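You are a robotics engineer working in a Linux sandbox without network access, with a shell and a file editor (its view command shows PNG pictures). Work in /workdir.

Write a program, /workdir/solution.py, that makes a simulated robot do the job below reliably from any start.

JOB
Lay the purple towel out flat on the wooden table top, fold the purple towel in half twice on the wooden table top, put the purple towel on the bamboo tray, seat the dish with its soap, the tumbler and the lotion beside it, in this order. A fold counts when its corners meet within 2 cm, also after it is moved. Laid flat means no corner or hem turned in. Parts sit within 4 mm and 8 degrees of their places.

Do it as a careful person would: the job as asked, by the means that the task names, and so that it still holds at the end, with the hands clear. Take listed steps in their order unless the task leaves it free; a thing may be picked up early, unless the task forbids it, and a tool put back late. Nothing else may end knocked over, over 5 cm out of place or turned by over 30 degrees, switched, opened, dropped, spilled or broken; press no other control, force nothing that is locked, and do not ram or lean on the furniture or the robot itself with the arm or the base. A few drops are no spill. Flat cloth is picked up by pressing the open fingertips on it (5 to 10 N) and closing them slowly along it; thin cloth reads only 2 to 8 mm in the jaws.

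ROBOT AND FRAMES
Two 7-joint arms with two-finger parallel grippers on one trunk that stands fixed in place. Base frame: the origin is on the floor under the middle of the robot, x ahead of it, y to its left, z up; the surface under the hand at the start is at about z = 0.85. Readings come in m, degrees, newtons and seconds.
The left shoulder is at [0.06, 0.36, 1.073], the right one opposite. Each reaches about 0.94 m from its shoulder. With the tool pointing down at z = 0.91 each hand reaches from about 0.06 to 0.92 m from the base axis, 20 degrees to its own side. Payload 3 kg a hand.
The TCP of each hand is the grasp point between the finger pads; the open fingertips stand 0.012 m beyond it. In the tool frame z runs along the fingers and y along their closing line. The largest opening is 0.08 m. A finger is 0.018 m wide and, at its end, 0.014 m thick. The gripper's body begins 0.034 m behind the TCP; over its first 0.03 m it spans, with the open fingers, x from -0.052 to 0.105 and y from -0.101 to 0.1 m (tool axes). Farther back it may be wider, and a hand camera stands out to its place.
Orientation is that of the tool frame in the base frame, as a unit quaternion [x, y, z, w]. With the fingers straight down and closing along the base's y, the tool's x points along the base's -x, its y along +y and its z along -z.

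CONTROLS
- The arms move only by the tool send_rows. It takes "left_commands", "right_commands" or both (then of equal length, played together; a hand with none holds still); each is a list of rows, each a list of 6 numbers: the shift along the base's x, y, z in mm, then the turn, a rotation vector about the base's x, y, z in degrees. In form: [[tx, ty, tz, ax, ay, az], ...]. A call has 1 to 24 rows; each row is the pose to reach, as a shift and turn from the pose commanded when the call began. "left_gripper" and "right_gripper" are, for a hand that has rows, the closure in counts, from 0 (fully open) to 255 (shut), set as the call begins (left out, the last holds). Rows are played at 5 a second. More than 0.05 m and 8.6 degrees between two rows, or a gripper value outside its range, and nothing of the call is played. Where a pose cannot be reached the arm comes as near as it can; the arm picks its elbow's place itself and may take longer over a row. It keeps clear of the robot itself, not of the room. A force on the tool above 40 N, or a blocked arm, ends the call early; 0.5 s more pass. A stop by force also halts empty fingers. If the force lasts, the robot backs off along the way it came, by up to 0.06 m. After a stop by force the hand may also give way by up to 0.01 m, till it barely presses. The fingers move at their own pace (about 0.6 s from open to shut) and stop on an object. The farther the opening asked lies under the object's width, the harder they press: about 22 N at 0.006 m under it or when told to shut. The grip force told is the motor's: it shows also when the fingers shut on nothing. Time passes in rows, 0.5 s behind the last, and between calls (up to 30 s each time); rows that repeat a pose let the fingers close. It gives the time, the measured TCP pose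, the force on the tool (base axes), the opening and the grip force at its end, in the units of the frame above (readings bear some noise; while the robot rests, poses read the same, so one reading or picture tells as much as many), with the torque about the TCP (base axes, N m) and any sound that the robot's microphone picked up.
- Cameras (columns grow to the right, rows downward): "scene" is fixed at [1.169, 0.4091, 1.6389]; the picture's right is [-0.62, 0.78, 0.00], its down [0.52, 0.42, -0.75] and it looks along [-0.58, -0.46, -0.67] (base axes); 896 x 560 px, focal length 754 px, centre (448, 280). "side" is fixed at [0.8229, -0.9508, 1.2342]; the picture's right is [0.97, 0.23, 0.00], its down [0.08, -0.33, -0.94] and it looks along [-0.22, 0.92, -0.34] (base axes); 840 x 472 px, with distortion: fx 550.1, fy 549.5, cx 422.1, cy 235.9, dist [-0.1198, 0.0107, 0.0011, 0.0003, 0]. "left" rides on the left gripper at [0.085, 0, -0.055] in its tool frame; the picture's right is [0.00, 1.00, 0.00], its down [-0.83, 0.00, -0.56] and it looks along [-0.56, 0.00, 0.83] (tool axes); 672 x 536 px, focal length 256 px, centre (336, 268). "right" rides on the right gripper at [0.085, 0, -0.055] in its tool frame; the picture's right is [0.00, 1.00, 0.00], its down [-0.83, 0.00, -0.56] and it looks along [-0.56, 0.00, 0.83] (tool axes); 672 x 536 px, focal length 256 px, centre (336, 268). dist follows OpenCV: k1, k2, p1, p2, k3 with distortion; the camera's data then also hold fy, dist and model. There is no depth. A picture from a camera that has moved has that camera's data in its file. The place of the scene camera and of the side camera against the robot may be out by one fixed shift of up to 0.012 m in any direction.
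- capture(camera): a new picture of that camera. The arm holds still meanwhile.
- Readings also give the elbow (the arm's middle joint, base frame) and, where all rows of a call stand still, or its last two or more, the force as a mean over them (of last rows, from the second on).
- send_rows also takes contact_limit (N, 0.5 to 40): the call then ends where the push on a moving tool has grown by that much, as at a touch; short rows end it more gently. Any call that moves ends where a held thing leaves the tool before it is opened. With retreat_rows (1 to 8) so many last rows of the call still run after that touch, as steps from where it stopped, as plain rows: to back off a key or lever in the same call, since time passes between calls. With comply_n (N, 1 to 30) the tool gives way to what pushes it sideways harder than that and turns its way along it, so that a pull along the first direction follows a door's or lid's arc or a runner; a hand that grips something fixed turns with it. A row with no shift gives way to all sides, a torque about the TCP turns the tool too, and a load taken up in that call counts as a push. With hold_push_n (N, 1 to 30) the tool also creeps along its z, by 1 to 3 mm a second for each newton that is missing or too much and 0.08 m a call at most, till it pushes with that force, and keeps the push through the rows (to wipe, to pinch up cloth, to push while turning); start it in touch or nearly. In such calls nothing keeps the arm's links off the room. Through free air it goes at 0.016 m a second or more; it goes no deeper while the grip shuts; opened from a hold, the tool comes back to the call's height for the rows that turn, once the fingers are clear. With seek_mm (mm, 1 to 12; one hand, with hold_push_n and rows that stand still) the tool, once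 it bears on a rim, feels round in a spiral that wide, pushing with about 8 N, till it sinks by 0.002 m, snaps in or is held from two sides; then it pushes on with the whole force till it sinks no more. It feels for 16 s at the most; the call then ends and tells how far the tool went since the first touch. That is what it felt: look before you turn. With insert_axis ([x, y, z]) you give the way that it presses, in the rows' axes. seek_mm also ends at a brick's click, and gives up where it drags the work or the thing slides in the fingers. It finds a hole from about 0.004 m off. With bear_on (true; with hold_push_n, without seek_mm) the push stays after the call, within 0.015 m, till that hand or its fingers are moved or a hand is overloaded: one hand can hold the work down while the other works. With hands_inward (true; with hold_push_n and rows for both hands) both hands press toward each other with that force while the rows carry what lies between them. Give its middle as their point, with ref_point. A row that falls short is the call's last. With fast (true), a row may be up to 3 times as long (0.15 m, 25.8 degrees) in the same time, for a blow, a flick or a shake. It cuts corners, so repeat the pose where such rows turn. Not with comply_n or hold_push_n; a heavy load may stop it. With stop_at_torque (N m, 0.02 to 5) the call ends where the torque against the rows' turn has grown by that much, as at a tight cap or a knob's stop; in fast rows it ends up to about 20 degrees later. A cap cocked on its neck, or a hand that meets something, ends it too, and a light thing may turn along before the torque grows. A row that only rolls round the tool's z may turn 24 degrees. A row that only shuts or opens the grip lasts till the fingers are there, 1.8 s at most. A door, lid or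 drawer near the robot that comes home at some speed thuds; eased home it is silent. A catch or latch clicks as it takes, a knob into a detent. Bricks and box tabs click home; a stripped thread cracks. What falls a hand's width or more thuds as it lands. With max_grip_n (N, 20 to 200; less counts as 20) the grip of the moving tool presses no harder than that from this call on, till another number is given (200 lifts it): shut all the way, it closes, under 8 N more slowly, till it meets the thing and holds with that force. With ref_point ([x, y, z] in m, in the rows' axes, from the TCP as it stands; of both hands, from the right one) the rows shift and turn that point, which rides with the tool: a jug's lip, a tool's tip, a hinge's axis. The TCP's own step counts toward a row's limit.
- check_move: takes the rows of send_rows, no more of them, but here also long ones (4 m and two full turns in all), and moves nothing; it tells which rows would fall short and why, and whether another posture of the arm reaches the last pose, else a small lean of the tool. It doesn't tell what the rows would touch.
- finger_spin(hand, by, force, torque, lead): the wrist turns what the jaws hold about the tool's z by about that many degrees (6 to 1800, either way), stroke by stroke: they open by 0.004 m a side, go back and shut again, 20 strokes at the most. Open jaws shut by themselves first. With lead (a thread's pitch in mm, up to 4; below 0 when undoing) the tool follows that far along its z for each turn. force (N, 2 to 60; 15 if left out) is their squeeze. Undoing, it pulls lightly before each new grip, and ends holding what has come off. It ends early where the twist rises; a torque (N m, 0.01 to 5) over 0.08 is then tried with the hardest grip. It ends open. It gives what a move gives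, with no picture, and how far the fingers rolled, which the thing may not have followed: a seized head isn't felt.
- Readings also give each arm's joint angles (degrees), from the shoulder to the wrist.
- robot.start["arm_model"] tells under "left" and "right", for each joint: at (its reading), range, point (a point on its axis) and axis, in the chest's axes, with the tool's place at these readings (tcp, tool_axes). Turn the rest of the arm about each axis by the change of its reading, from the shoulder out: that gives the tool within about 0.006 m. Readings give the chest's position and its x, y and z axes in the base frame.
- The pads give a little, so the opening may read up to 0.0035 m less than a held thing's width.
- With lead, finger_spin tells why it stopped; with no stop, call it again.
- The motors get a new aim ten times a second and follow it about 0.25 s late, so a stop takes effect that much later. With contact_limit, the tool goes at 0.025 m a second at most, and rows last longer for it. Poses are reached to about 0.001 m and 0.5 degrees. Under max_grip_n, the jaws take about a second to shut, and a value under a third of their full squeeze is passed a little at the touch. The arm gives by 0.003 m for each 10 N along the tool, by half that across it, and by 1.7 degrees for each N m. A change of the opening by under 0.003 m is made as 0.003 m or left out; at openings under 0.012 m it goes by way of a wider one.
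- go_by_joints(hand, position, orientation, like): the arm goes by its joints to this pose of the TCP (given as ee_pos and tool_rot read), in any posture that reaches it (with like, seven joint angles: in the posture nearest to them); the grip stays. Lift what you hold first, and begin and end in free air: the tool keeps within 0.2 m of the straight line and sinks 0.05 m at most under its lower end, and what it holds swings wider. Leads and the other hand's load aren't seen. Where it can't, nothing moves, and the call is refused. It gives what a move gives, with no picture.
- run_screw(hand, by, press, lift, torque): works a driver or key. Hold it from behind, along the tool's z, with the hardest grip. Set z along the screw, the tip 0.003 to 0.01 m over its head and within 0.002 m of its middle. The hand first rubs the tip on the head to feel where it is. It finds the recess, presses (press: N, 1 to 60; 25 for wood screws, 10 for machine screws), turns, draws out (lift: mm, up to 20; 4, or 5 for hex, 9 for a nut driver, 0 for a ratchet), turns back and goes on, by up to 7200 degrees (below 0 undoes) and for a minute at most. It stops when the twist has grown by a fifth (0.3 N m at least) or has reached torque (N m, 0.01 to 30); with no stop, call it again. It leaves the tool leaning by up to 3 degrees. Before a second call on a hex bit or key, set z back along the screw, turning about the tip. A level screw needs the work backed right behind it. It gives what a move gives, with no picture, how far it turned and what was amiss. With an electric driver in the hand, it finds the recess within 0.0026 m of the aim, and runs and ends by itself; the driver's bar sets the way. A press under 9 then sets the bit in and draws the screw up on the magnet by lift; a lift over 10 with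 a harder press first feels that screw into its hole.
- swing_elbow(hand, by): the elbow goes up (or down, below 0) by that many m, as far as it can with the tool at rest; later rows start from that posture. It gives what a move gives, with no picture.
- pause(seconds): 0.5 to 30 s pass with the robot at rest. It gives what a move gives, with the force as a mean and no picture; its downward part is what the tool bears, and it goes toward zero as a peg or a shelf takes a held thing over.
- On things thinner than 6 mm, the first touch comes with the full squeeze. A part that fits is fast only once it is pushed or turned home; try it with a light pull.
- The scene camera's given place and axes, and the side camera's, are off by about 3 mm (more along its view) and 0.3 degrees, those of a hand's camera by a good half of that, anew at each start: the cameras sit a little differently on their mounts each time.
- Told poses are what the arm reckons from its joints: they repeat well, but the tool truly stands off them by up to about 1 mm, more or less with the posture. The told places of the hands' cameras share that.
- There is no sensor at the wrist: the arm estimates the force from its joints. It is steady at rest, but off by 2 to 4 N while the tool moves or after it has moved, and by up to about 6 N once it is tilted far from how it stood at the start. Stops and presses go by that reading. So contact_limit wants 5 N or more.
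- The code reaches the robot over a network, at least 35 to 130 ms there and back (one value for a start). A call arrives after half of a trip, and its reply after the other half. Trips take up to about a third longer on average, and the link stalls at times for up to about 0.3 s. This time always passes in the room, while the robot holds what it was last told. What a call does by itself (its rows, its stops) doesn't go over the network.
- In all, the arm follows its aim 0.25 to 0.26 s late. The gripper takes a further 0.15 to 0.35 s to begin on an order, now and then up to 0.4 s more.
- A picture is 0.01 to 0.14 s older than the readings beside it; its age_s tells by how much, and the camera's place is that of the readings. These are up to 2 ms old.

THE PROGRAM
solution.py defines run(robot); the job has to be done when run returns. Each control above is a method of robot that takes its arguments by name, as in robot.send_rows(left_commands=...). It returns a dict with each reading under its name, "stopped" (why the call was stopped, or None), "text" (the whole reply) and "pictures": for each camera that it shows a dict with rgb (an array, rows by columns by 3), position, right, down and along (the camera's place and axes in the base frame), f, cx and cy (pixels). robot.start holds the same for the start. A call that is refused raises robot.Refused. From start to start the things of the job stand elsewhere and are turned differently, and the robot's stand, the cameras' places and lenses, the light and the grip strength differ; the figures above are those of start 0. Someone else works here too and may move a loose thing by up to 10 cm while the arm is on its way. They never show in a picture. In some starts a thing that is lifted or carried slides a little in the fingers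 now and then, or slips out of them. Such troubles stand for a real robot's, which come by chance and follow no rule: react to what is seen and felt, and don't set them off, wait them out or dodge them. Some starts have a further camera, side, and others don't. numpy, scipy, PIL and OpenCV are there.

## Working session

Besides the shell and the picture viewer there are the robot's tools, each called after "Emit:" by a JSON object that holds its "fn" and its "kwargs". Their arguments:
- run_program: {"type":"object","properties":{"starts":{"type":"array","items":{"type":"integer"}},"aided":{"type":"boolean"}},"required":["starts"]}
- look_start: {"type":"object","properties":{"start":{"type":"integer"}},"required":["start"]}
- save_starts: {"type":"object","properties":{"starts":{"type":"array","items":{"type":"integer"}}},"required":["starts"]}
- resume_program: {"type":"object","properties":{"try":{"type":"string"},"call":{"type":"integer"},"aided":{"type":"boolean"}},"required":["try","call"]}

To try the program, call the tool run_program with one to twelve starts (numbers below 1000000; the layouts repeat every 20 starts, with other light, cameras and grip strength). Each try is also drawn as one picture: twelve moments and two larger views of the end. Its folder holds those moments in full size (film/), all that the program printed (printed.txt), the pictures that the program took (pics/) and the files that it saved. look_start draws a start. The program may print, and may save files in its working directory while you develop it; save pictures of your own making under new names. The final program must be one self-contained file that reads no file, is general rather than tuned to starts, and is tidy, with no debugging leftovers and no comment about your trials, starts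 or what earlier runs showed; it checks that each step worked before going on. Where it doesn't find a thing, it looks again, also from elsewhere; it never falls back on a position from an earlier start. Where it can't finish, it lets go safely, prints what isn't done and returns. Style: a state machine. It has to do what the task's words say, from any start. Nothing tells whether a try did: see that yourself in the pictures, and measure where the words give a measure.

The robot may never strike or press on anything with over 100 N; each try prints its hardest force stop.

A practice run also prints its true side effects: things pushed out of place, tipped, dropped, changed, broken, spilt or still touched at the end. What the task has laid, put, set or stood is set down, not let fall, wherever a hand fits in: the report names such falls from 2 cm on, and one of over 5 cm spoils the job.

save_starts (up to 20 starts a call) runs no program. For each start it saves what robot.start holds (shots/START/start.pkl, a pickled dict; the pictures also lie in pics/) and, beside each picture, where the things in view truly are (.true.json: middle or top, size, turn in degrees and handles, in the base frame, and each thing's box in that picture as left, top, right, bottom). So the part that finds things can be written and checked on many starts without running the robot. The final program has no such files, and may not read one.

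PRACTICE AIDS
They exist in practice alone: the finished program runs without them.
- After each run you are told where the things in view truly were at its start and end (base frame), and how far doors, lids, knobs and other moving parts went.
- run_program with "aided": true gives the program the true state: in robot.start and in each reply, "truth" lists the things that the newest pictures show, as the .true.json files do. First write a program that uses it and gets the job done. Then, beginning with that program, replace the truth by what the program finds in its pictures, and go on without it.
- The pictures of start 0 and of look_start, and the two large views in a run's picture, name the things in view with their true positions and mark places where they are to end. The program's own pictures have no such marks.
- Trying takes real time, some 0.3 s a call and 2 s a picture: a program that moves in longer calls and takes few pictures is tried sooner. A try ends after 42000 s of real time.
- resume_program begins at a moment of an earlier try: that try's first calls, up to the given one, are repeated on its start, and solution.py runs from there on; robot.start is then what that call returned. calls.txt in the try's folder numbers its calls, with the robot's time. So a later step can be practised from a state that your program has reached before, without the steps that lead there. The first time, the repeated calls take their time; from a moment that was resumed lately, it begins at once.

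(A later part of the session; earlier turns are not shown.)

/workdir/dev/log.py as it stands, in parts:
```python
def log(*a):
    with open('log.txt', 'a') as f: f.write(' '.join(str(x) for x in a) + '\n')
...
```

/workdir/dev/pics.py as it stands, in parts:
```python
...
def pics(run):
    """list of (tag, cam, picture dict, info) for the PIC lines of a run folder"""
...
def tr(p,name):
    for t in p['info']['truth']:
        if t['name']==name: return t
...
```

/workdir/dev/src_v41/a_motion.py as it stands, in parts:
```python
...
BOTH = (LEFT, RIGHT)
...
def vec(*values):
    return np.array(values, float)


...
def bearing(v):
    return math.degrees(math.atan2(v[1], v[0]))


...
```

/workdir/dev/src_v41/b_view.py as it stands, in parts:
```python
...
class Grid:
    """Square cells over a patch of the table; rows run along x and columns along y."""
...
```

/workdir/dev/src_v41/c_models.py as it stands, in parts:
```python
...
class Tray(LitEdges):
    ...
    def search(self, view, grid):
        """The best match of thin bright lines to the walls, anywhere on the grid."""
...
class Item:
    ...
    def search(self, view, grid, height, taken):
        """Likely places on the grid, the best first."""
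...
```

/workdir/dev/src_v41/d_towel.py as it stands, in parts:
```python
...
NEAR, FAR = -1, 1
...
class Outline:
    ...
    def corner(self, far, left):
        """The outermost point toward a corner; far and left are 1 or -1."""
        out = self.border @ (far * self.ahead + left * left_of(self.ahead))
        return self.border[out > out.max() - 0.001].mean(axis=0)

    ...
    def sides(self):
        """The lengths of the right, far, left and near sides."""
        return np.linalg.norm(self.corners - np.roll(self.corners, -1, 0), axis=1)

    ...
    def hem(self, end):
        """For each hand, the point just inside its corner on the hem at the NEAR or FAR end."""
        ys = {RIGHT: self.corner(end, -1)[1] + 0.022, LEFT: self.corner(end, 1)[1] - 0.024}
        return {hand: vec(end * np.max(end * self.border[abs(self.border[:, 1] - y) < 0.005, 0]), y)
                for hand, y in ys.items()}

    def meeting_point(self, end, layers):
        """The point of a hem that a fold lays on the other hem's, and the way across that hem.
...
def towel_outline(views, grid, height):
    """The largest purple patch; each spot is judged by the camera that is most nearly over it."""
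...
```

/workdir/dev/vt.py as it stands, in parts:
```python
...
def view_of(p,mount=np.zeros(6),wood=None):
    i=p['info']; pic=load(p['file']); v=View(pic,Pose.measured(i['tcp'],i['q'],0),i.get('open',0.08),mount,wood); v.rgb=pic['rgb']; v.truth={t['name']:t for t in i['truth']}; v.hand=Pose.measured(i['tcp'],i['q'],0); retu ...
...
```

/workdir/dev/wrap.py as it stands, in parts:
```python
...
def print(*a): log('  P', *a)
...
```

View /tmp/s.png

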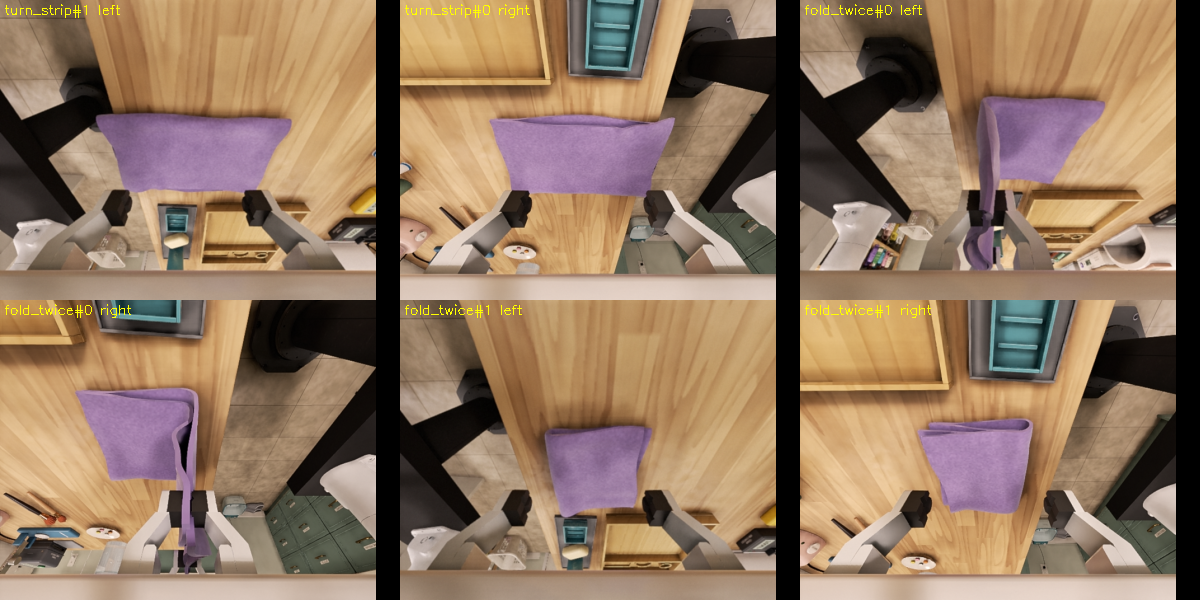

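```bash
cd /workdir && cat > dev/stages.py <<'EOF'
"""python dev/stages.py RUN... -> corner offsets per stage in the fold_twice frame (u: along fold 2's way, v: to the left)"""
import sys,glob,re,numpy as np
def parse(l):
    m=re.search(r'c0 (\[.*?\]) rel (\[\[.*?\]\]) d01',l)
    if not m: return None
    c0=np.array(eval(m[1]),float); return np.vstack([c0,c0+np.array(eval(m[2]))])
def rot(v,deg):
    a=np.radians(deg); return np.array([v[0]*np.cos(a)-v[1]*np.sin(a),v[0]*np.sin(a)+v[1]*np.cos(a)])
rows={}
for run in sys.argv[1:]:
  for d in sorted(glob.glob(f'runs/{run}_*')):
    st={}; ov=None
    for l in open(d+'/log.txt'):
        m=re.match(r'S (\w+) ok',l)
        if m and m[1] in('fold_once','turn_strip','fold_twice','draw_packet','check_bay'): st[m[1]]=parse(l)
        if l.startswith('   scoop') and 'turn_strip' in st and 'fold_twice' not in st: ov=eval(re.search(r'hem (\[\[.*?\]\])',l)[1])[1]; pre=parse(l)
    if len(st)<5: continue
    out=[]
    for k,deg in(('fold_once',-90),('turn_strip',0),('fold_twice',0),('draw_packet',90),('check_bay',90)):
        c=st[k]; f=lambda i,j: rot(c[i]-c[j],deg)
        out.append(np.r_[f(1,0),f(2,3)] if k in('fold_once','turn_strip') else np.r_[f(1,0),f(2,3),(f(0,3)+f(1,2))/2])
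    rows[d]=out; c=st['check_bay']
    xy=max(np.linalg.norm((c[i]-c[j])[:2]) for i in range(4) for j in range(4))
    print(d[5:],' | '.join(' '.join('%3.0f'%x for x in o) for o in out),'| xy %.0f'%xy,'ov',ov,pre[:2,0].astype(int).tolist(),pre[:2,2].astype(int).tolist())
for f,n in((np.mean,'mean'),(np.std,'sd  ')):
    print(n+' '*8,' | '.join(' '.join('%3.0f'%x for x in f([r[k] for r in rows.values()],axis=0)) for k in range(5)))
EOF
python dev/stages.py 036; python dev/stages.py 041
```

```text
036_start140  -6   3  -4  -5 |  -5   3  -4  -6 |  -3   3  -5  -8  -1  -2 |  -6   3  -5  -5  -4  -6 | -10  -1  -8 -11  -7 -10 | xy 23 ov [25, 19] [-16, -21] [6, -3]
036_start141 -11   6  -1  -0 |  -9   5  -1   1 |  -7   5  -2   0   2  -0 |  -9   4  -2   0   0  -2 | -13   2  -4  -5  -2  -4 | xy 13 ov [25, 21] [-17, -26] [8, 1]
036_start142  -6   5  -0   2 |  -5   5  -1   2 |  -9   3  -1   2   4   2 | -11   3  -1   2   2   1 | -13   1  -5  -6   5   6 | xy 17 ov [24, 20] [-18, -23] [6, 0]
036_start143  -8   4  -1  -3 |  -6   4   1  -3 |  -7   4  -1  -4  -2  -3 | -10   4  -0  -4  -6  -3 | -12   1  -5 -11  -6  -6 | xy 18 ov [25, 18] [-18, -24] [4, -3]
036_start144  -9   5  -1  -1 |  -7   4  -1  -1 |  -7   3  -1  -2   3   0 |  -9   3  -1  -1   0  -1 | -13   1  -4  -6  -2  -1 | xy 13 ov [25, 21] [-17, -24] [7, 0]
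036_start146  -8  -0  -3   1 |  -4   0  -3   1 | -11  -3  -2   1   4   0 | -11  -3  -3   2   3  -2 | -14   0  -4  -5  -1  -0 | xy 14 ov [28, 22] [-23, -23] [1, -17]
036_start150  -7  -1   3   2 |  -5  -1   4   2 |  -8  -2   3   1  -6  -2 | -13  -3   3  -0  -8  -2 | -16  -6  -3  -7  -6   2 | xy 17 ov [25, 19] [-15, -20] [9, 2]
036_start153  -8   2  -4  -4 |  -6   3  -4  -4 | -10  -2  -6  -6   6   5 | -12  -2  -6  -6   4   4 | -13  -1  -7  -8   1  -2 | xy 13 ov [24, 21] [-25, -25] [0, -17]
036_start155  -9   5  -3  -0 |  -8   6  -3   0 |  -6   5  -4   0   5   2 |  -8   4  -4   0   3  -1 | -12   1  -5  -6   0  -2 | xy 12 ov [21, 20] [-15, -23] [7, 1]
036_start157  -8   4   6   4 |  -7   4   5   4 |  -7   3   5   3   1   1 | -10   2   5   3  -0  -0 | -14  -2  -1  -6  -0   2 | xy 14 ov [24, 20] [-17, -24] [5, -2]
036_start158  -8   2  -4  -4 |  -6   3  -4  -4 |  -7   0  -5  -6  -1   0 | -10   1  -5  -5  -4  -1 | -11  -1  -8 -12  -6  -2 | xy 17 ov [28, 19] [-14, -20] [8, 0]
mean          -8   3  -1  -1 |  -6   3  -1  -1 |  -7   2  -2  -2   2   0 | -10   1  -2  -1  -1  -1 | -13  -0  -5  -8  -2  -2
sd             1   2   3   3 |   1   2   3   3 |   2   3   3   4   3   2 |   2   3   3   3   4   2 |   2   2   2   2   4   4
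041_start160  -9   5  -2   4 |  -8   4  -2   3 |  -7   3  -2   3   4  -3 |  -9   3  -3   3   1  -5 | -11   1  -6  -3  -2  -8 | xy 13 ov [20, 19] [-14, -22] [9, 3]
041_start161 -10   4  -2   2 |  -6   4  -2   2 |  -6   3  -1   1   6   1 |  -9   2  -2   3   2  -2 | -11  -1  -5  -5   0   1 | xy 11 ov [26, 18] [-18, -24] [5, -3]
041_start162 -10   3  -1   2 |  -9   3  -2   1 |  -4   1  -1   0   2   2 |  -7   1  -2   1  -2   0 | -10  -1  -5  -5  -2   1 | xy 10 ov [22, 21] [-14, -23] [8, 2]
041_start163 -11   4  -2  -2 | -10   4  -1  -2 |  -6   2  -2  -4  -4  -5 |  -9   2  -2  -3  -8  -6 | -13  -1  -4 -10  -8 -10 | xy 23 ov [24, 20] [-14, -24] [8, 0]
041_start165 -15   5  -2  -2 | -12   4  -4  -3 |  -5   4  -5  -4   5   2 |  -6   4  -5  -3   2  -0 |  -9   1  -7 -10   1  -0 | xy 12 ov [20, 20] [-12, -24] [9, 0]
041_start167 -10   3   3   6 |  -7   3   2   6 |  -5   3   1   4   7   2 |  -8   2   0   4   4   2 | -10   1  -3  -5   4   2 | xy 12 ov [25, 18] [-17, -24] [6, -4]
041_start170  -9  -2  -2   1 |  -8  -2  -2   0 |  -8  -5  -1  -1   2   4 | -11  -5  -2   0  -1   2 | -13  -5  -5  -6  -3   4 | xy 14 ov [21, 20] [-14, -22] [8, 2]
041_start172 -13  10  -3   2 |  -7  10  -2   2 |  -7   4  -3   2  15  10 |  -8   5  -3   2  14  10 | -10   2  -3  -1  12  10 | xy 21 ov [27, 18] [-18, -25] [4, -13]
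041_start173 -12  -1   0  -2 | -10  -1   0  -2 |  -5  -1  -1  -5  -1   0 |  -9  -3  -2  -4  -4  -1 | -12  -5  -5 -10  -4   2 | xy 14 ov [22, 20] [-13, -23] [7, 0]
041_start174 -11   7  -2   4 | -10   6  -1   4 |  -5   4  -2   3   6  -2 |  -9   4  -2   3   4  -2 | -11   3  -5  -3   4  -1 | xy 12 ov [24, 20] [-15, -25] [7, 0]
041_start177 -11   6  -6  -2 |  -9   5  -5  -2 |  -5   4  -6  -3   6   4 |  -7   4  -6  -3   2   2 | -10   1  -9 -10   2  -2 | xy 13 ov [24, 19] [-13, -22] [8, -1]
041_start178 -10   2  -9  -5 | -10   3  -9  -5 |  -5   3  -9  -6   8   2 |  -7   2 -10  -6   4   1 |  -9   2 -12 -11   2  -4 | xy 16 ov [26, 20] [-14, -24] [9, 1]
mean         -11   4  -2   1 |  -9   4  -2   0 |  -6   2  -3  -1   4   1 |  -8   2  -3  -0   2   0 | -11  -0  -6  -7   1  -1
sd             2   3   3   3 |   2   3   3   3 |   1   3   3   3   5   4 |   1   3   3   3   5   4 |   1   2   2   3   5   5
```

```bash
cd /workdir && cat dev/vt.py dev/pics.py; cat runs/041_start172/calls.txt | sed -n 50,75p | cut -c1-260
```

```text
import sys,json,glob,pickle; sys.path.insert(0,'/workdir/dev')
from pics import *; from mont import mont
for _f in sorted(glob.glob('/workdir/src/[a-f]_*.py')): exec(compile(open(_f).read(),_f,'exec'))
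def view_of(p,mount=np.zeros(6),wood=None):
    i=p['info']; pic=load(p['file']); v=View(pic,Pose.measured(i['tcp'],i['q'],0),i.get('open',0.08),mount,wood); v.rgb=pic['rgb']; v.truth={t['name']:t for t in i['truth']}; v.hand=Pose.measured(i['tcp'],i['q'],0); return v
def start_view(s,h):
    st=pickle.load(open(f'/workdir/shots/{s}/start.pkl','rb')); v=View(st['pictures'][h],Pose.measured(st[h+'_ee_pos'],st[h+'_tool_rot'],0),0.08,np.zeros(6),None); v.rgb=st['pictures'][h]['rgb']; v.truth={}
    for f in glob.glob(f'/workdir/shots/{s}/pics/*.true.json'):
        j=json.load(open(f))
        for t in (j if isinstance(j,list) else j.get('things',[])): v.truth[t['name']]=t
    return v
SHOTS=sorted(int(d.split('/')[-1]) for d in glob.glob('/workdir/shots/*'))
def mm(v): return np.round(np.array(v)*1000,1).tolist()
def draw(v,shape,place,col=(0,0,255),z=1,im=None):
    if im is None: im=cv2.resize(v.rgb[:,:,::-1],None,fx=z,fy=z,interpolation=cv2.INTER_CUBIC)
    P,_=shape.outline(place,v)
    for q in v.project(place.of(P)): cv2.circle(im,(int((q[0]*z-.5)*16),int((q[1]*z-.5)*16)),12,col,-1,cv2.LINE_AA,4)
    return im
NAME={DISH:'ribbed soap dish',SOAP:'guest soap',TUMBLER:'teal tumbler',LOTION:'guest lotion bottle'}
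def true_place(v,it):
    t=v.truth.get(NAME[it]); return t and Place.upright(t['centre'][:2],t['centre'][2]-.85-it.size[2]/2,t['yaw']+90)
MOUNT={0:[-1.1,0.2,3.3,1.1,0.7,-1.0],2:[0.9,2.0,-2.9,-1.8,4.1,0.5],5:[-0.1,0.3,-1.3,-1.3,-2.4,-1.6],8:[-1.5,0.1,1.2,-3.8,3.3,-0.8],12:[-0.8,0.5,-2.9,-1.1,-2.5,-0.5],13:[-0.2,0.6,3.9,-2.3,-0.9,1.1],17:[-1.4,-1.0,-0.3,1.1,-2.8,2.1],18:[0.5,0.8,-2.3,-2.3,0.9,0.8]}
import json,glob,os,cv2,numpy as np
def pics(run):
    """list of (tag, cam, picture dict, info) for the PIC lines of a run folder"""
    files=[f for f in sorted(glob.glob(f'runs/{run}/pics/*.png')) if not os.path.basename(f).startswith('000_')]
    out=[]; k=0
    for l in open(f'runs/{run}/log.txt'):
        if not l.startswith('PIC '): continue
        head=l[:l.index('{')].split(); info=json.loads(l[l.index('{'):])
        if len(head)>4 and head[-2]=='open': info['open']=float(head[-1]); head=head[:-2]
        out.append(dict(tag=' '.join(head[2:-1]),cam=head[-1],file=files[k],info=info)); k+=1
    return out
def load(f):
    j=json.load(open(f.replace('.png','.json'))); j={k:(np.array(v) if isinstance(v,list) else v) for k,v in j.items()}; j['rgb']=cv2.imread(f)[:,:,::-1].copy(); return j
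def tr(p,name):
    for t in p['info']['truth']:
        if t['name']==name: return t
def get(run,tag,cam=None,k=0):
    return [p for p in pics(run) if p['tag']==tag and cam in (None,p['cam'])][k]
50 66.2 s send_rows
51 67.6 s send_rows
52 69.4 s send_rows
53 70.4 s send_rows
54 72.3 s send_rows
55 73.3 s pause
56 73.4 s capture
57 73.5 s capture
58 79.0 s send_rows
59 81.6 s send_rows
60 83.3 s send_rows
61 86.7 s send_rows
62 87.8 s pause
63 87.9 s capture
64 88.1 s capture
65 92.2 s send_rows
66 93.5 s send_rows
67 94.7 s send_rows
68 95.7 s send_rows
69 98.0 s send_rows
70 99.0 s pause
71 99.1 s capture
72 99.2 s capture
73 102.6 s send_rows
74 103.3 s send_rows
75 104.4 s pause
```

```bash
cd /workdir && cat > dev/f2.py <<'EOF'
import sys; sys.path.insert(0,'/workdir/dev')
from vt import *
import re
E={0:.535,1:.435,2:.385,3:.435,4:.485,5:.485,6:.385,7:.435,8:.435,9:.435,15:.435,10:.435,19:.435,11:.385,12:.535,13:.385,14:.485,16:.485,17:.535,18:.385}
def C(p): 
    t=tr(p,'purple towel'); return np.array(t['own_corners']) if t else None
i0=lambda v:' '.join('%4.0f'%(1000*x) for x in v)
for run in sys.argv[1:]:
  for d in sorted(glob.glob(f'runs/{run}_*')):
    r=d[5:]; s=int(r.split('start')[1]); edge=E[s%20]-.01
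    P=[p for p in pics(r) if p['tag']=='fold_twice']
    held=[p for p in P if p['info']['open']<.02]; after=P[-1]
    if len(held)!=2: continue
    vs=[view_of(p,np.array(p['info']['mount'])) for p in held]
    R=[p for p in held if p['cam']=='right'][0]; L=[p for p in held if p['cam']=='left'][0]
    c=C(R); a=C(after); tcp=np.array(R['info']['tcp'])
    middle=(tcp[1]+L['info']['tcp'][1])/2
    ly=towel_outline(vs,Grid(vec(edge+.11,middle-.22),vec(edge+.4,middle+.22),.001),.01)
    far,ahead=ly.meeting_point(FAR,2)
    print(r,'c0-tcp',i0(c[0]-tcp),'c1-tcp',i0(c[1]-tcp),'| far-c3',i0(far-c[3][:2]),'far-c2',i0(far-c[2][:2]),'ang %.0f'%bearing(ahead),'| c3 moved',i0((a[3]-c[3])[:2]),'| c0-far',i0(a[0][:2]-far),'c1-far',i0(a[1][:2]-far))
EOF
python dev/f2.py 036 041
```

```text
036_start140 c0-tcp    1  -16    7 c1-tcp   -1  -13   13 | far-c3   -6   -9 far-c2   -1   -1 ang -0 | c3 moved    3   -1 | c0-far    7   -0 c1-far    4    3
036_start141 c0-tcp    1  -19    9 c1-tcp   -3  -15   15 | far-c3    4    2 far-c2    6    2 ang -1 | c3 moved    5    0 | c0-far    6   -5 c1-far   -1   -0
036_start142 c0-tcp    2  -17   10 c1-tcp   -0  -13   13 | far-c3    3    3 far-c2    3    2 ang 1 | c3 moved    3   -2 | c0-far    8   -3 c1-far   -1    0
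036_start143 c0-tcp    2  -18    9 c1-tcp   -1  -13   14 | far-c3   -1   -4 far-c2   -1    0 ang 0 | c3 moved    7   -1 | c0-far    9   -4 c1-far    2   -0
036_start144 c0-tcp    2  -20    8 c1-tcp   -2  -16   13 | far-c3    3    3 far-c2    3    4 ang 1 | c3 moved    4    0 | c0-far    7   -5 c1-far    0   -2
036_start146 c0-tcp    2  -12   18 c1-tcp   -4  -12   21 | far-c3    3    1 far-c2    5   -0 ang 1 | c3 moved   13    0 | c0-far   19    1 c1-far    8   -2
036_start150 c0-tcp    2  -15    3 c1-tcp   -1  -16    7 | far-c3    2   -1 far-c2   -2   -2 ang 2 | c3 moved    8    0 | c0-far    6    1 c1-far   -2   -1Traceback (most recent call last):
  File "/workdir/dev/f2.py", line 12, in <module>
    held=[p for p in P if p['info']['open']<.02]; after=P[-1]
                                                        ~^^^^
IndexError: list index out of range
```

```bash
cd /workdir && sed -i "s/    held=\[p for p in P if/    if not P: continue\n    held=[p for p in P if/" dev/f2.py && python dev/f2.py 036 041 | cut -c5-
```

```text
start140 c0-tcp    1  -16    7 c1-tcp   -1  -13   13 | far-c3   -6   -9 far-c2   -1   -1 ang -0 | c3 moved    3   -1 | c0-far    7   -0 c1-far    4    3
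start141 c0-tcp    1  -19    9 c1-tcp   -3  -15   15 | far-c3    4    2 far-c2    6    2 ang -1 | c3 moved    5    0 | c0-far    6   -5 c1-far   -1   -0
start142 c0-tcp    2  -17   10 c1-tcp   -0  -13   13 | far-c3    3    3 far-c2    3    2 ang 1 | c3 moved    3   -2 | c0-far    8   -3 c1-far   -1    0
start143 c0-tcp    2  -18    9 c1-tcp   -1  -13   14 | far-c3   -1   -4 far-c2   -1    0 ang 0 | c3 moved    7   -1 | c0-far    9   -4 c1-far    2   -0
start144 c0-tcp    2  -20    8 c1-tcp   -2  -16   13 | far-c3    3    3 far-c2    3    4 ang 1 | c3 moved    4    0 | c0-far    7   -5 c1-far    0   -2
start146 c0-tcp    2  -12   18 c1-tcp   -4  -12   21 | far-c3    3    1 far-c2    5   -0 ang 1 | c3 moved   13    0 | c0-far   19    1 c1-far    8   -2
start150 c0-tcp    2  -15    3 c1-tcp   -1  -16    7 | far-c3    2   -1 far-c2   -2   -2 ang 2 | c3 moved    8    0 | c0-far    6    1 c1-far   -2   -1
start153 c0-tcp    2   -8   14 c1-tcp   -2   -9   -2 | far-c3    1    1 far-c2    7    6 ang 2 | c3 moved    7    0 | c0-far   14    2 c1-far    4   -0
start155 c0-tcp    1  -19    8 c1-tcp   -1  -15   14 | far-c3    3    3 far-c2    7    4 ang 1 | c3 moved    4   -2 | c0-far    7   -6 c1-far    1   -1
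start157 c0-tcp    0  -17    9 c1-tcp   -2  -13   12 | far-c3    3    3 far-c2   -2    0 ang -0 | c3 moved    3   -2 | c0-far    7   -4 c1-far   -0   -1
start158 c0-tcp    1  -18    4 c1-tcp   -1  -16    9 | far-c3   -2   -3 far-c2    3    2 ang 3 | c3 moved    6    0 | c0-far    8   -0 c1-far    1   -0
start160 c0-tcp    1  -20    5 c1-tcp   -1  -16   10 | far-c3    4    2 far-c2    6   -2 ang -1 | c3 moved    7    1 | c0-far   10   -4 c1-far    3   -1
start161 c0-tcp    2  -18   11 c1-tcp   -4  -14   15 | far-c3    3    3 far-c2    4    1 ang -0 | c3 moved    4   -1 | c0-far    9   -4 c1-far    3   -1
start162 c0-tcp    1  -16    5 c1-tcp   -1  -14   13 | far-c3    3    3 far-c2    5    2 ang 1 | c3 moved    5   -1 | c0-far    5   -2 c1-far    1   -1
start163 c0-tcp    2  -19    2 c1-tcp   -1  -16   10 | far-c3   -0   -2 far-c2    1    2 ang 2 | c3 moved    6   -1 | c0-far    4   -7 c1-far   -2   -5
start165 c0-tcp    2  -20    2 c1-tcp    0  -15   11 | far-c3    2    2 far-c2    5    5 ang 4 | c3 moved    7    0 | c0-far   10   -4 c1-far    5   -0
start167 c0-tcp    1  -15    7 c1-tcp   -1  -13   13 | far-c3    3    1 far-c2    2   -2 ang -2 | c3 moved    2   -3 | c0-far    9   -1 c1-far    4    2
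start170 c0-tcp    1  -11    4 c1-tcp   -2  -15   10 | far-c3    3    2 far-c2    5    3 ang 3 | c3 moved    5   -2 | c0-far    7    2 c1-far   -1   -3
start172 c0-tcp    1   -9    9 c1-tcp   -2   -4   18 | far-c3    5    3 far-c2    8    1 ang -0 | c3 moved    9   -1 | c0-far   21    5 c1-far   14    9
start173 c0-tcp    2  -13    6 c1-tcp   -2  -13   13 | far-c3   -3   -4 far-c2   -2    0 ang 1 | c3 moved    3   -1 | c0-far    7    1 c1-far    2   -0
start174 c0-tcp    1  -20    6 c1-tcp   -2  -15   14 | far-c3    3    2 far-c2    4    0 ang -1 | c3 moved    4   -1 | c0-far    8   -6 c1-far    3   -2
start177 c0-tcp    1  -17    4 c1-tcp   -1  -12   13 | far-c3    3    3 far-c2    8    5 ang 3 | c3 moved    7    0 | c0-far    9   -3 c1-far    4    1
start178 c0-tcp    1  -18    6 c1-tcp   -4  -15   14 | far-c3    2    2 far-c2   11    7 ang 3 | c3 moved    6    1 | c0-far   10   -4 c1-far    5   -1
```

```bash
cd /workdir && cat > dev/f2b.py <<'EOF'
import sys; sys.path.insert(0,'/workdir/dev')
from vt import *
E={0:.535,1:.435,2:.385,3:.435,4:.485,5:.485,6:.385,7:.435,8:.435,9:.435,15:.435,10:.435,19:.435,11:.385,12:.535,13:.385,14:.485,16:.485,17:.535,18:.385}
def C(p): 
    t=tr(p,'purple towel'); return np.array(t['own_corners']) if t else None
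i0=lambda v:' '.join('%4.0f'%(1000*x) for x in v)
def outline(ps,h):
    vs=[view_of(p,np.array(p['info']['mount'])) for p in ps]; c=C(ps[0])[:,:2].mean(0)
    return towel_outline(vs,Grid(c-.28,c+.28,.001),h)
for run in sys.argv[1:]:
  for d in sorted(glob.glob(f'runs/{run}_*')):
    r=d[5:]; s=int(r.split('start')[1]); edge=E[s%20]-.01
    A=pics(r); k=[i for i,p in enumerate(A) if p['tag']=='fold_twice' and p['info']['open']<.02]
    if len(k)!=2: continue
    ps=A[k[0]-2:k[0]]; c=C(ps[0]); o=outline(ps,.01); held=C(A[k[1]]); tcp=np.array(A[k[1]]['info']['tcp']); tl=np.array(A[k[0]]['info']['tcp']); after=C(A[k[1]+2])
    o1=outline([p for p in A if p['tag']=='fold_once'][-2:],.01)
    near,far=o.hem(NEAR),o.hem(FAR)
    on=o.border[(o.border[:,0]>edge+.002)&(o.border[:,0]<edge+.025)]
    print(r[4:],'seen L,R',i0([edge-near[h][0] for h in BOTH]),'| far-based(300)',i0([edge+.3-far[h][0] for h in BOTH]),'| strip len',i0([o1.sides[3],o1.sides[1]]),'| true c0,c1 x',i0(edge-c[:2,0]),'z',i0(c[:2,2]-.85),'| y: corner',i0([o.corner(NEAR,-1)[1]-c[:2,1].min()]),'side',i0([on[:,1].min()-c[:2,1].min()]),'| held y',i0([tcp[1]-held[:2,1].mean()]),'vs corner',i0([tcp[1]-o.corner(NEAR,-1)[1]]),'vs side',i0([tcp[1]-on[:,1].min()]))
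EOF
python dev/f2b.py 036 041
```

```text
start140 seen L,R   28   21 | far-based(300)   18   22 | strip len  297  295 | true c0,c1 x   19   24 z    6   -3 | y: corner   -3 side    0 | held y   14 vs corner   21 vs side   18
start141 seen L,R   23   19 | far-based(300)    9   19 | strip len  299  297 | true c0,c1 x   15   24 z    8    1 | y: corner    2 side   -0 | held y   17 vs corner   20 vs side   22
start142 seen L,R   23   19 | far-based(300)   12   22 | strip len  297  288 | true c0,c1 x   18   23 z    6    0 | y: corner   -2 side   -0 | held y   15 vs corner   21 vs side   19
start143 seen L,R   27   20 | far-based(300)   12   25 | strip len  299  294 | true c0,c1 x   19   25 z    4   -3 | y: corner   -0 side    0 | held y   15 vs corner   20 vs side   20
start144 seen L,R   25   20 | far-based(300)   13   23 | strip len  297  295 | true c0,c1 x   17   24 z    7    0 | y: corner    1 side    1 | held y   18 vs corner   20 vs side   20
start146 seen L,R   28   23 | far-based(300)   11   25 | strip len  300  303 | true c0,c1 x   24   24 z    1  -17 | y: corner   -2 side   -5 | held y   12 vs corner   21 vs side   24
start150 seen L,R   25   19 | far-based(300)   11   21 | strip len  298  293 | true c0,c1 x   14   19 z    9    2 | y: corner   -3 side   -3 | held y   16 vs corner   21 vs side   22
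start153 seen L,R   24   21 | far-based(300)   17   24 | strip len  300  301 | true c0,c1 x   25   25 z    0  -17 | y: corner   -2 side   -2 | held y    9 vs corner   20 vs side   20
start155 seen L,R   22   20 | far-based(300)   11   20 | strip len  296  296 | true c0,c1 x   16   24 z    7    1 | y: corner    2 side    2 | held y   17 vs corner   20 vs side   20
start157 seen L,R   24   19 | far-based(300)   12   25 | strip len  297  291 | true c0,c1 x   18   25 z    5   -2 | y: corner    0 side    1 | held y   15 vs corner   20 vs side   19
start158 seen L,R   29   21 | far-based(300)   16   19 | strip len  297  300 | true c0,c1 x   15   21 z    8    0 | y: corner   -0 side    1 | held y   17 vs corner   20 vs side   19
start160 seen L,R   21   20 | far-based(300)    8   18 | strip len  293  296 | true c0,c1 x   14   22 z    9    3 | y: corner    2 side   -2 | held y   18 vs corner   20 vs side   24
start161 seen L,R   28   20 | far-based(300)   17   22 | strip len  297  295 | true c0,c1 x   19   25 z    5   -3 | y: corner    1 side    2 | held y   16 vs corner   20 vs side   19
start162 seen L,R   21   20 | far-based(300)   12   18 | strip len  294  293 | true c0,c1 x   14   23 z    8    2 | y: corner   -1 side   -0 | held y   15 vs corner   21 vs side   20
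start163 seen L,R   23   19 | far-based(300)   17   20 | strip len  300  294 | true c0,c1 x   13   23 z    8    0 | y: corner    0 side    0 | held y   17 vs corner   21 vs side   21
start165 seen L,R   21   21 | far-based(300)   15   18 | strip len  297  299 | true c0,c1 x   12   24 z    9    0 | y: corner    0 side   -0 | held y   18 vs corner   21 vs side   21
start167 seen L,R   25   19 | far-based(300)   13   23 | strip len  301  298 | true c0,c1 x   17   24 z    6   -4 | y: corner   -3 side   -2 | held y   14 vs corner   21 vs side   20
start170 seen L,R   20   20 | far-based(300)   14   18 | strip len  295  296 | true c0,c1 x   14   22 z    8    2 | y: corner   -3 side   -3 | held y   13 vs corner   21 vs side   21
start172 seen L,R   28   19 | far-based(300)   12   24 | strip len  299  295 | true c0,c1 x   19   26 z    4  -13 | y: corner   -1 side    0 | held y    6 vs corner   21 vs side   19
start173 seen L,R   22   20 | far-based(300)   18   22 | strip len  296  295 | true c0,c1 x   14   24 z    7    0 | y: corner   -4 side   -1 | held y   13 vs corner   21 vs side   18
start174 seen L,R   24   20 | far-based(300)   12   20 | strip len  299  298 | true c0,c1 x   15   25 z    7    0 | y: corner    1 side   -1 | held y   17 vs corner   21 vs side   23
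start177 seen L,R   25   21 | far-based(300)   18   21 | strip len  296  296 | true c0,c1 x   15   24 z    8   -1 | y: corner   -0 side    2 | held y   15 vs corner   20 vs side   19
start178 seen L,R   25   19 | far-based(300)   16   16 | strip len  293  300 | true c0,c1 x   13   23 z    9    1 | y: corner   -1 side   -1 | held y   17 vs corner   20 vs side   20
```

```bash
cd /workdir && cat src/c_models.py
```

```text
# ---------------------------------------------------------------- rigid things

@dataclass(frozen=True)
class Place:
    """Where a rigid thing is: the middle of its foot and its turn."""
    origin: np.ndarray
    turn: Rotation

    @staticmethod
    def upright(xy, height, yaw=0.0):
        return Place(lift(xy, height), Rotation.from_euler("z", yaw, degrees=True))

    @property
    def xy(self):
        return self.origin[:2]

    @property
    def height(self):
        return self.origin[2] - TABLE_Z

    @property
    def yaw(self):
        return bearing(self.turn.apply([1, 0, 0]))

    @property
    def tilt(self):
        return math.degrees(math.acos(min(1.0, self.turn.apply([0, 0, 1])[2])))

    def of(self, points):
        return self.origin + np.asarray(points) @ self.turn.as_matrix().T

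    def nudged(self, by):
        return Place(self.of(by[:3]), self.turn * Rotation.from_rotvec(by[3:]))


def circle(radius, z, centre=(0.0, 0.0)):
    return np.array([[*(centre + radius * heading(angle)), z] for angle in range(0, 360, 10)])


def rectangle(size, z, centre=(0.0, 0.0)):
    return np.array([[*(centre + vec(*size) * corner / 2), z] for corner in ((1, 1), (-1, 1), (-1, -1), (1, -1))])


def rounded(length, width, radius, z):
    return np.array([[*(vec(x * (length / 2 - radius), y * (width / 2 - radius)) + radius * heading(start + a)), z]
                     for x, y, start in ((1, 1, 0), (-1, 1, 90), (-1, -1, 180), (1, -1, 270))
                     for a in (0, 30, 60, 90)])


def along_loop(corners, spacing, measure=None):
    """Evenly spaced points on a closed polygon, each with the number of its side."""
    measure = corners if measure is None else measure
    lengths = np.linalg.norm(np.roll(measure, -1, 0) - measure, axis=1)
    ends = np.cumsum(lengths)
    run = np.arange(spacing / 2, ends[-1], spacing)
    side = np.searchsorted(ends, run)
    share = 1 - (ends[side] - run) / lengths[side]
    return corners[side] + (np.roll(corners, -1, 0) - corners)[side] * share[:, None], side


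def outward(tangents):
    return np.c_[tangents[:, 1], -tangents[:, 0]] / np.linalg.norm(tangents, axis=1, keepdims=True)


PROFILE_STEP = 0.5


def falls(values):
    return values[:, :-2] - values[:, 2:]


def find_edges(shape, place, view, reach):
    """Outline points of a shape, their normals in the picture, the edge's pixel and its clearness."""
    points, normals = shape.outline(place, view)
    pixels = view.project(place.of(points))
    steps = np.arange(-reach - 1, reach + 1.01, PROFILE_STEP)
    across = pixels[:, None] + normals[:, None] * steps[None, :, None]
    contrast = shape.contrast(view, across, fine=reach < 4)
    steps = steps[1:-1]
    best = 1 + np.argmax((contrast * np.exp(-0.5 * (steps / reach) ** 2))[:, 1:-1], axis=1)
    before, peak, after = (contrast[np.arange(len(points)), best + k] for k in (-1, 0, 1))
    between = np.clip(0.5 * (before - after) / np.minimum(before - 2 * peak + after, -1e-9), -1, 1)
    offsets = steps[best] + PROFILE_STEP * between
    seen = sample(view.clear, across).min(axis=1) > 0.99
    clearness = np.clip(peak, 0, 1) * (peak >= 0.97 * np.maximum(before, after))
    return points[seen], normals[seen], (pixels + normals * offsets[:, None])[seen], clearness[seen]


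def all_edges(shape, place, view, reach):
    found = [find_edges(kind, place, view, reach) for kind in (shape, *shape.details)]
    return [np.concatenate(column) for column in zip(*found)]


def misses(place, view, edges):
    points, normals, pixels, _ = edges
    return np.sum((view.project(place.of(points)) - pixels) * normals, axis=1)


def fit(shape, guess, views, slack, reaches=(8, 5, 3, 2), mount_slack=()):
    """Moves a shape onto its edges in the views; slack is how freely it may shift and turn.

    With mount_slack the camera's seat on the hand is fitted as well.
    Gives the place, the share of the outline that met an edge, and the mount.
    """
    scale = vec(*slack, *mount_slack)
    state = np.zeros(len(scale))

    def placed(state):
        if len(mount_slack):
            for view in views:
                view.remount((state * scale)[6:])
        return guess.nudged((state * scale)[:6])

    def residuals(state):
        place = placed(state)
        parts = [np.sqrt(weight) * misses(place, view, found) for view, found, weight in zip(views, edges, weights)]
        return np.concatenate([*parts, state])

    for reach in reaches:
        edges = [all_edges(shape, placed(state), view, reach) for view in views]
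        for tolerance in (reach, reach / 2.5, reach / 4):
            place = placed(state)
            weights = [found[3] / (1 + (misses(place, view, found) / tolerance) ** 2) ** 2
                       for view, found in zip(views, edges)]
            now = residuals(state)
            slopes = np.array([(residuals(state + 1e-3 * k) - now) / 1e-3 for k in np.eye(len(state))]).T
            state = state - np.linalg.solve(slopes.T @ slopes, slopes.T @ now)
    place = placed(state)
    met = np.concatenate([(abs(misses(place, view, found)) < 1.3) & (found[3] > 0.2)
                          for view, found in zip(views, edges)])
    return place, met.sum() / max(len(met), 30), (state * scale)[6:]


def on_level(slide=0.02, turn=0.3, rise=1e-5):
    return slide, slide, rise, 1e-5, 1e-5, turn


class LitEdges:
    """The borders of narrow top faces, which are brighter than what lies beside them.

    Each loop runs with its face on the left and comes with the spacing of its points.
    """

    def __init__(self, *spaced_loops):
        points, tangents = [], []
        for spacing, loops in spaced_loops:
            for loop in loops:
                on_loop, side = along_loop(loop, spacing)
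                points.append(on_loop)
                tangents.append((np.roll(loop, -1, 0) - loop)[side])
        self.points, tangents = np.vstack(points), np.vstack(tangents)
        self.tangents = tangents / np.linalg.norm(tangents, axis=1, keepdims=True)

    def outline(self, place, view):
        ahead = view.project(place.of(self.points + 0.001 * self.tangents))
        return self.points, outward(view.project(place.of(self.points)) - ahead + 1e-9)

    def contrast(self, view, across, fine):
        green = sample(view.colour[..., 1], across)
        return falls(green) / (0.12 * green.max(axis=1, keepdims=True) + 5)


class Tray(LitEdges):
    """The bamboo tray, known by the tops of its walls. The seats lie on its -y side."""
    SIZE = vec(0.25, 0.33)
    WALL, HEIGHT, FLOOR = 0.006, 0.026, 0.006
    DIVIDER_Y = -0.055
    BAY, BAY_SIZE = vec(0.0, 0.0535), vec(0.238, 0.211)
    DISH_SEAT, TUMBLER_SEAT, LOTION_SEAT = vec(-0.068, -0.108), vec(0.019, -0.108), vec(0.088, -0.108)
    details = ()

    def __init__(self):
        inside = self.SIZE - 2 * self.WALL
        walls = [rectangle(self.SIZE, self.HEIGHT), rectangle(inside, self.HEIGHT)[::-1],
                 rectangle((inside[0], self.WALL), self.HEIGHT, (0, self.DIVIDER_Y))]
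        seats = [rectangle((0.095, 0.067), 0.012, self.DISH_SEAT),
                 rectangle((0.087, 0.059), 0.012, self.DISH_SEAT)[::-1],
                 circle(0.03, 0.014, self.TUMBLER_SEAT), circle(0.026, 0.014, self.TUMBLER_SEAT)[::-1],
                 circle(0.02, 0.02, self.LOTION_SEAT), circle(0.016, 0.02, self.LOTION_SEAT)[::-1]]
        super().__init__((0.008, walls), (0.004, seats))

    def contrast(self, view, across, fine):
        covered = np.maximum(sample(view.looks["purple"], across), sample(view.looks["teal"], across))
        return super().contrast(view, across, fine) * (covered.max(axis=1, keepdims=True) < 0.5)

    def search(self, view, grid):
        """The best match of thin bright lines to the walls, anywhere on the grid."""
        points = grid.points(self.HEIGHT)
        lines = cv2.morphologyEx(view.at("light", points), cv2.MORPH_TOPHAT, np.ones((7, 7), np.uint8))
        lines = (np.minimum(lines, 0.25) * view.at("wood", points) * view.sees(points)).astype(np.float32)
        middle = np.vstack([along_loop(rectangle(self.SIZE - self.WALL, 0), grid.cell)[0],
                            along_loop(rectangle((self.SIZE[0], 1e-4), 0, (0, self.DIVIDER_Y)), 2 * grid.cell)[0]])
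        half = round(0.22 / grid.cell)
        best = (-1.0, None)
        for yaw in range(-30, 31, 2):
            pattern = np.zeros((2 * half + 1,) * 2, np.float32)
            cells = np.round(Place.upright((0, 0), 0, yaw).of(middle)[:, :2] / grid.cell).astype(int) + half
            pattern[cells[:, 0], cells[:, 1]] = 1 / len(cells)
            pattern = cv2.GaussianBlur(pattern, (0, 0), 0.8) - cv2.GaussianBlur(pattern, (0, 0), 5)
            match = cv2.filter2D(lines, -1, pattern, borderType=cv2.BORDER_CONSTANT)
            if match.max() > best[0]:
                best = (match.max(), Place.upright(grid.xy(np.unravel_index(match.argmax(), match.shape)), 0, yaw))
        return best[1]


TRAY = Tray()


@dataclass(frozen=True, eq=False)
class Item:
    """One of the goods, long side along x: convex parts from the top down, and marks that show its materials."""
    name: str
    material: str
    parts: tuple
    marks: tuple
    period: int  # The turn after which it looks the same; 0 if it is round.
    details: tuple = ()

    @property
    def is_round(self):
        return self.period == 0

    @property
    def size(self):
        return np.ptp(np.vstack(self.parts), axis=0)

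    def slack(self, slide, turn, rise):
        """How freely a fit may move it. A toppled item may rest on a rim with one end."""
        return slide, slide, rise, 1e-5, 0.15 if self.period == 360 else 1e-5, 1e-5 if self.is_round else turn

    def outline(self, place, view):
        points, normals, covers = [], [], []
        for part in self.parts:
            pixels = view.project(place.of(part)).astype(np.float32)
            hull = cv2.convexHull(pixels, returnPoints=False)[:, 0]
            spacing = max(2.0, cv2.arcLength(pixels[hull], True) / 120)
            on_hull, side = along_loop(part[hull], spacing, pixels[hull])
            shown = [all(cv2.pointPolygonTest(cover, pixel.tolist(), True) < -2 for cover in covers)
                     for pixel in view.project(place.of(on_hull))]
            points.append(on_hull[shown])
            normals.append(outward((np.roll(pixels[hull], -1, 0) - pixels[hull])[side])[shown])
            covers.append(pixels[hull])
        return np.vstack(points), np.vstack(normals)

    def contrast(self, view, across, fine):
        like = sample(view.looks[self.material], across)
        change = np.linalg.norm([falls(sample(view.colour[..., k], across)) for k in range(3)], axis=0)
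        ends = ndimage.maximum_filter1d(np.maximum(falls(like), 0), 3, axis=1)
        return change / (change + 15) * (np.minimum(2.5 * ends, 1) + (0.4 if fine else 0.2))

    def likeness(self, view, origins, yaw):
        """For each foot point: how well the marks show there and the surroundings differ."""
        turn = Rotation.from_euler("z", yaw, degrees=True)
        shown = [view.at(material, origins[:, None] + turn.apply(points)).mean(axis=1)
                 for material, points in self.marks]
        material, rim = self.marks[0]
        away = outward(np.roll(rim, -1, 0) - np.roll(rim, 1, 0))
        around = rim + 0.008 * np.c_[away, np.zeros(len(rim))]
        spill = view.at(material, origins[:, None] + turn.apply(around)).mean(axis=1)
        return np.prod(shown, axis=0) * (1 - 0.7 * spill)

    def search(self, view, grid, height, taken):
        """Likely places on the grid, the best first."""
        shows = cv2.blur(view.at(self.marks[0][0], grid.points(height + self.size[2])), (5, 5)) > 0.3
        origins = grid.points(height)[shows & view.sees(grid.points(height + self.size[2]))]
        for xy in taken:
            origins = origins[np.linalg.norm(origins[:, :2] - xy, axis=1) > 0.042]
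        if not len(origins):
            return []
        yaws = list(range(0, self.period, 15)) or [0]
        scores = np.array([self.likeness(view, origins, yaw) for yaw in yaws])
        places = []
        while len(places) < 3 and scores.max() > 0.15:
            turn, spot = np.unravel_index(scores.argmax(), scores.shape)
            places.append(Place.upright(origins[spot, :2], height, yaws[turn]))
            scores[:, np.linalg.norm(origins - origins[spot], axis=1) < 0.02] = 0
        return places


def band(length, width, radius, z):
    return along_loop(rounded(length, width, radius, z), 0.008)[0]


def bevelled(length, width, radius, levels):
    return np.vstack([rounded(length - 2 * inset, width - 2 * inset, radius - inset, z) for inset, z in levels])


def turned(levels):
    return np.vstack([circle(radius, z) for radius, z in levels])


RIB_HEIGHT = 0.009
DISH = Item("dish", "teal",
            (bevelled(0.084, 0.056, 0.0012, ((0.001, 0), (0, 0.001), (0, 0.017), (0.001, 0.018))),),
            (("teal", band(0.08, 0.052, 0.002, 0.018)),), 180,
            (LitEdges((0.003, [rectangle((0.0765, 0.049), 0.018)[::-1]]),
                      (0.004, [rectangle((0.0035, 0.04), RIB_HEIGHT, (x, 0)) for x in (-0.02, 0, 0.02)])),))
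SOAP = Item("soap", "soap",
            (bevelled(0.068, 0.044, 0.008, ((0.007, 0), (0.002, 0.002), (0, 0.007), (0, 0.017), (0.002, 0.022),
                                            (0.007, 0.024))),),
            (("cream", band(0.061, 0.037, 0.006, 0.022)), ("cream", band(0.04, 0.016, 0.006, 0.024))), 180)
TUMBLER = Item("tumbler", "teal", (turned(((0.0245, 0), (0.028, 0.078))),),
               (("teal", circle(0.026, 0.078)), ("teal", circle(0.014, 0.03))), 0)
LOTION = Item("lotion", "lotion",
              (turned(((0.009, 0.063), (0.009, 0.077), (0.008, 0.078))),
               turned(((0.014, 0), (0.015, 0.002), (0.015, 0.058), (0.0095, 0.062)))),
              (("white", circle(0.0065, 0.078)), ("peach", circle(0.013, 0.058))), 0)
GOODS = (DISH, SOAP, TUMBLER, LOTION)
GOODS_FLOOR = 0.0055
TOPPLED_GRIP = 0.05


def toppled(item, marks):
    """The item on its side, its foot toward x and the point where it is gripped over the origin."""
    parts = tuple(np.c_[TOPPLED_GRIP - part[:, 2], part[:, 1], part[:, 0] + item.size[0] / 2] for part in item.parts)
    return Item("toppled " + item.name, item.material, parts[::-1], marks, 360)


TOPPLED = {TUMBLER: toppled(TUMBLER, (("teal", band(0.07, 0.044, 0.004, 0.038) + [0.011, 0, 0]),)),
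           LOTION: toppled(LOTION, (("lotion", band(0.05, 0.024, 0.004, 0.018) + [0.02, 0, 0]),
                                    ("white", circle(0.004, 0.018, (-0.02, 0)))))}


def locate(item, view, grid, taken=()):
    """How sure it is, and where the item is in this view or None. Other things stand at the spots that are taken."""
    best = (0.3, None)
    for guess in item.search(view, grid, GOODS_FLOOR, taken):
        place, met, _ = fit(item, guess, [view], item.slack(0.01, 0.2, 0.002))
        score = met * math.sqrt(item.likeness(view, place.origin[None], place.yaw)[0])
        if score > best[0]:
            best = (score, place)
    return best


def standing_place(item, rough, views):
    """The views tell height poorly, so an item at about the height of a tray's floor is taken to stand on it."""
    place = fit(item, rough, views, item.slack(0.003, 0.05, 0.002), (3, 2))[0]
    if item not in GOODS or abs(place.height - GOODS_FLOOR) > 0.0045:
        return place
    return fit(item, Place.upright(place.xy, GOODS_FLOOR, place.yaw), views, item.slack(0.003, 0.05, 0.0002), (3, 2))[0]


def held_place(item, view, expected, sideways):
    """Where the held item really is. It may have slid down in the fingers, and about that far along the pads."""
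    slack = (sideways, 0.0015, 0.004, 0.005, 12 * sideways, 0.01)
    best = (expected, 0.0)
    for down in (0, 0.005, 0.01):
        place, met, _ = fit(item, expected.nudged(vec(0, 0, -down, 0, 0, 0)), [view], slack)
        if met > best[1] + 0.03:
            best = (place, met)
    return best


def table_edge(view):
    """The x of the table's near edge: the first long step from the dull floor up to wood. None if not in view."""
    grid = Grid(view.position[:2] - [0.15, 0.3], view.position[:2] + [0.3, 0.3], 0.002)
    points = grid.points(0)
    glow = view.at("light", points) + 2 * view.at("warmth", points)
    step = ndimage.gaussian_filter1d(glow, 1.5, axis=0, order=1) * np.roll(view.at("wood", points), -3, axis=0)
    known = ndimage.minimum_filter1d(view.sees(points), 11, axis=0, mode="constant")
    rows = np.array([np.percentile(row[seen], 35) if seen.sum() > 80 else 0 for row, seen in zip(step, known)])
    if rows.max() < 0.04:
        return None
    first = np.argmax(rows > max(0.04, 0.4 * rows.max()))
    return float(grid.low[0] + grid.cell * (first + rows[first:first + 5].argmax()))
```

```bash
cd /workdir && ls dev/*.py | tr '\n' ' '; cat dev/t2.py; ls -t dev/t[0-9].py | head -1 | xargs cat; grep -v '^PIC' runs/036_start151/log.txt | sed 's/ J \[.*//' | cut -c1-220 | head -12; grep -n . runs/036_start151/calls.txt | sed -n 30,50p
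```

```text
dev/base.py dev/brief.py dev/crop.py dev/f2.py dev/f2b.py dev/idmap.py dev/ids.py dev/k1.py dev/kin.py dev/log.py dev/mont.py dev/o1.py dev/p1.py dev/p2.py dev/p3.py dev/p4.py dev/p5.py dev/p6.py dev/pics.py dev/pinchstat.py dev/q1.py dev/q2.py dev/q3.py dev/qflat.py dev/qlib.py dev/r.py dev/rect.py dev/s1.py dev/sheet.py dev/stages.py dev/summ.py dev/t1.py dev/t2.py dev/t3.py dev/t4.py dev/t5.py dev/t6.py dev/t7.py dev/t_col.py dev/t_dish.py dev/t_f2.py dev/t_held.py dev/t_hem.py dev/t_lie.py dev/t_loc.py dev/t_lvl.py dev/t_plan.py dev/t_ref.py dev/t_sc.py dev/t_seat.py dev/t_wood.py dev/vt.py dev/wrap.py 
def topple(job, item, way, yaw):
    a = job.arms
    job.todo = STEPS[STEPS.index('seat the ' + item.name):]
    job.find_item(); job.take_item(); p = a.pose[RIGHT]
    q = Pose(p.xy + vec(*way), p.height + .05, yaw)
    a.move({RIGHT: p.moved(up=.09)}, {RIGHT: q.moved(up=.04)}, {RIGHT: replace(q, lean=-50 * heading(yaw), height=p.height)})
    a.stay([RIGHT], 3, jaws=.08); a.move({RIGHT: replace(q, height=.16)})
    job.run(job.find_item)
def run(robot):
    job = Job(robot); s = start_id(robot); log('start', s)
    try:
        T = {0: (LOTION, (0, -.1), 0), 2: (LOTION, (.17, .12), 90), 5: (TUMBLER, (0, -.16), 60), 8: (LOTION, (0, -.08), 150), 17: (TUMBLER, (.03, .34), 0)}
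        if s in T:
            job.survey(); topple(job, *T[s])
        else:
            Job.find_item = lambda self: None
            job.run(job.survey)
    except Exception: log(traceback.format_exc())

def run(robot):
    job = Job(robot); a = job.arms; job.edge = .375; job.tray = Place.upright((.665, -.37), 0, 0)
    job.mount[RIGHT] = np.array(MOUNT); job.todo = STEPS[4:]; job.grasp = grasps_of(DISH)[0]
    job.wood[RIGHT] = np.array(WOOD)
    job.release()
    job.run(job.check_seat)grep: runs/036_start151/log.txt: No such file or directory
grep: runs/036_start151/calls.txt: No such file or directory
```

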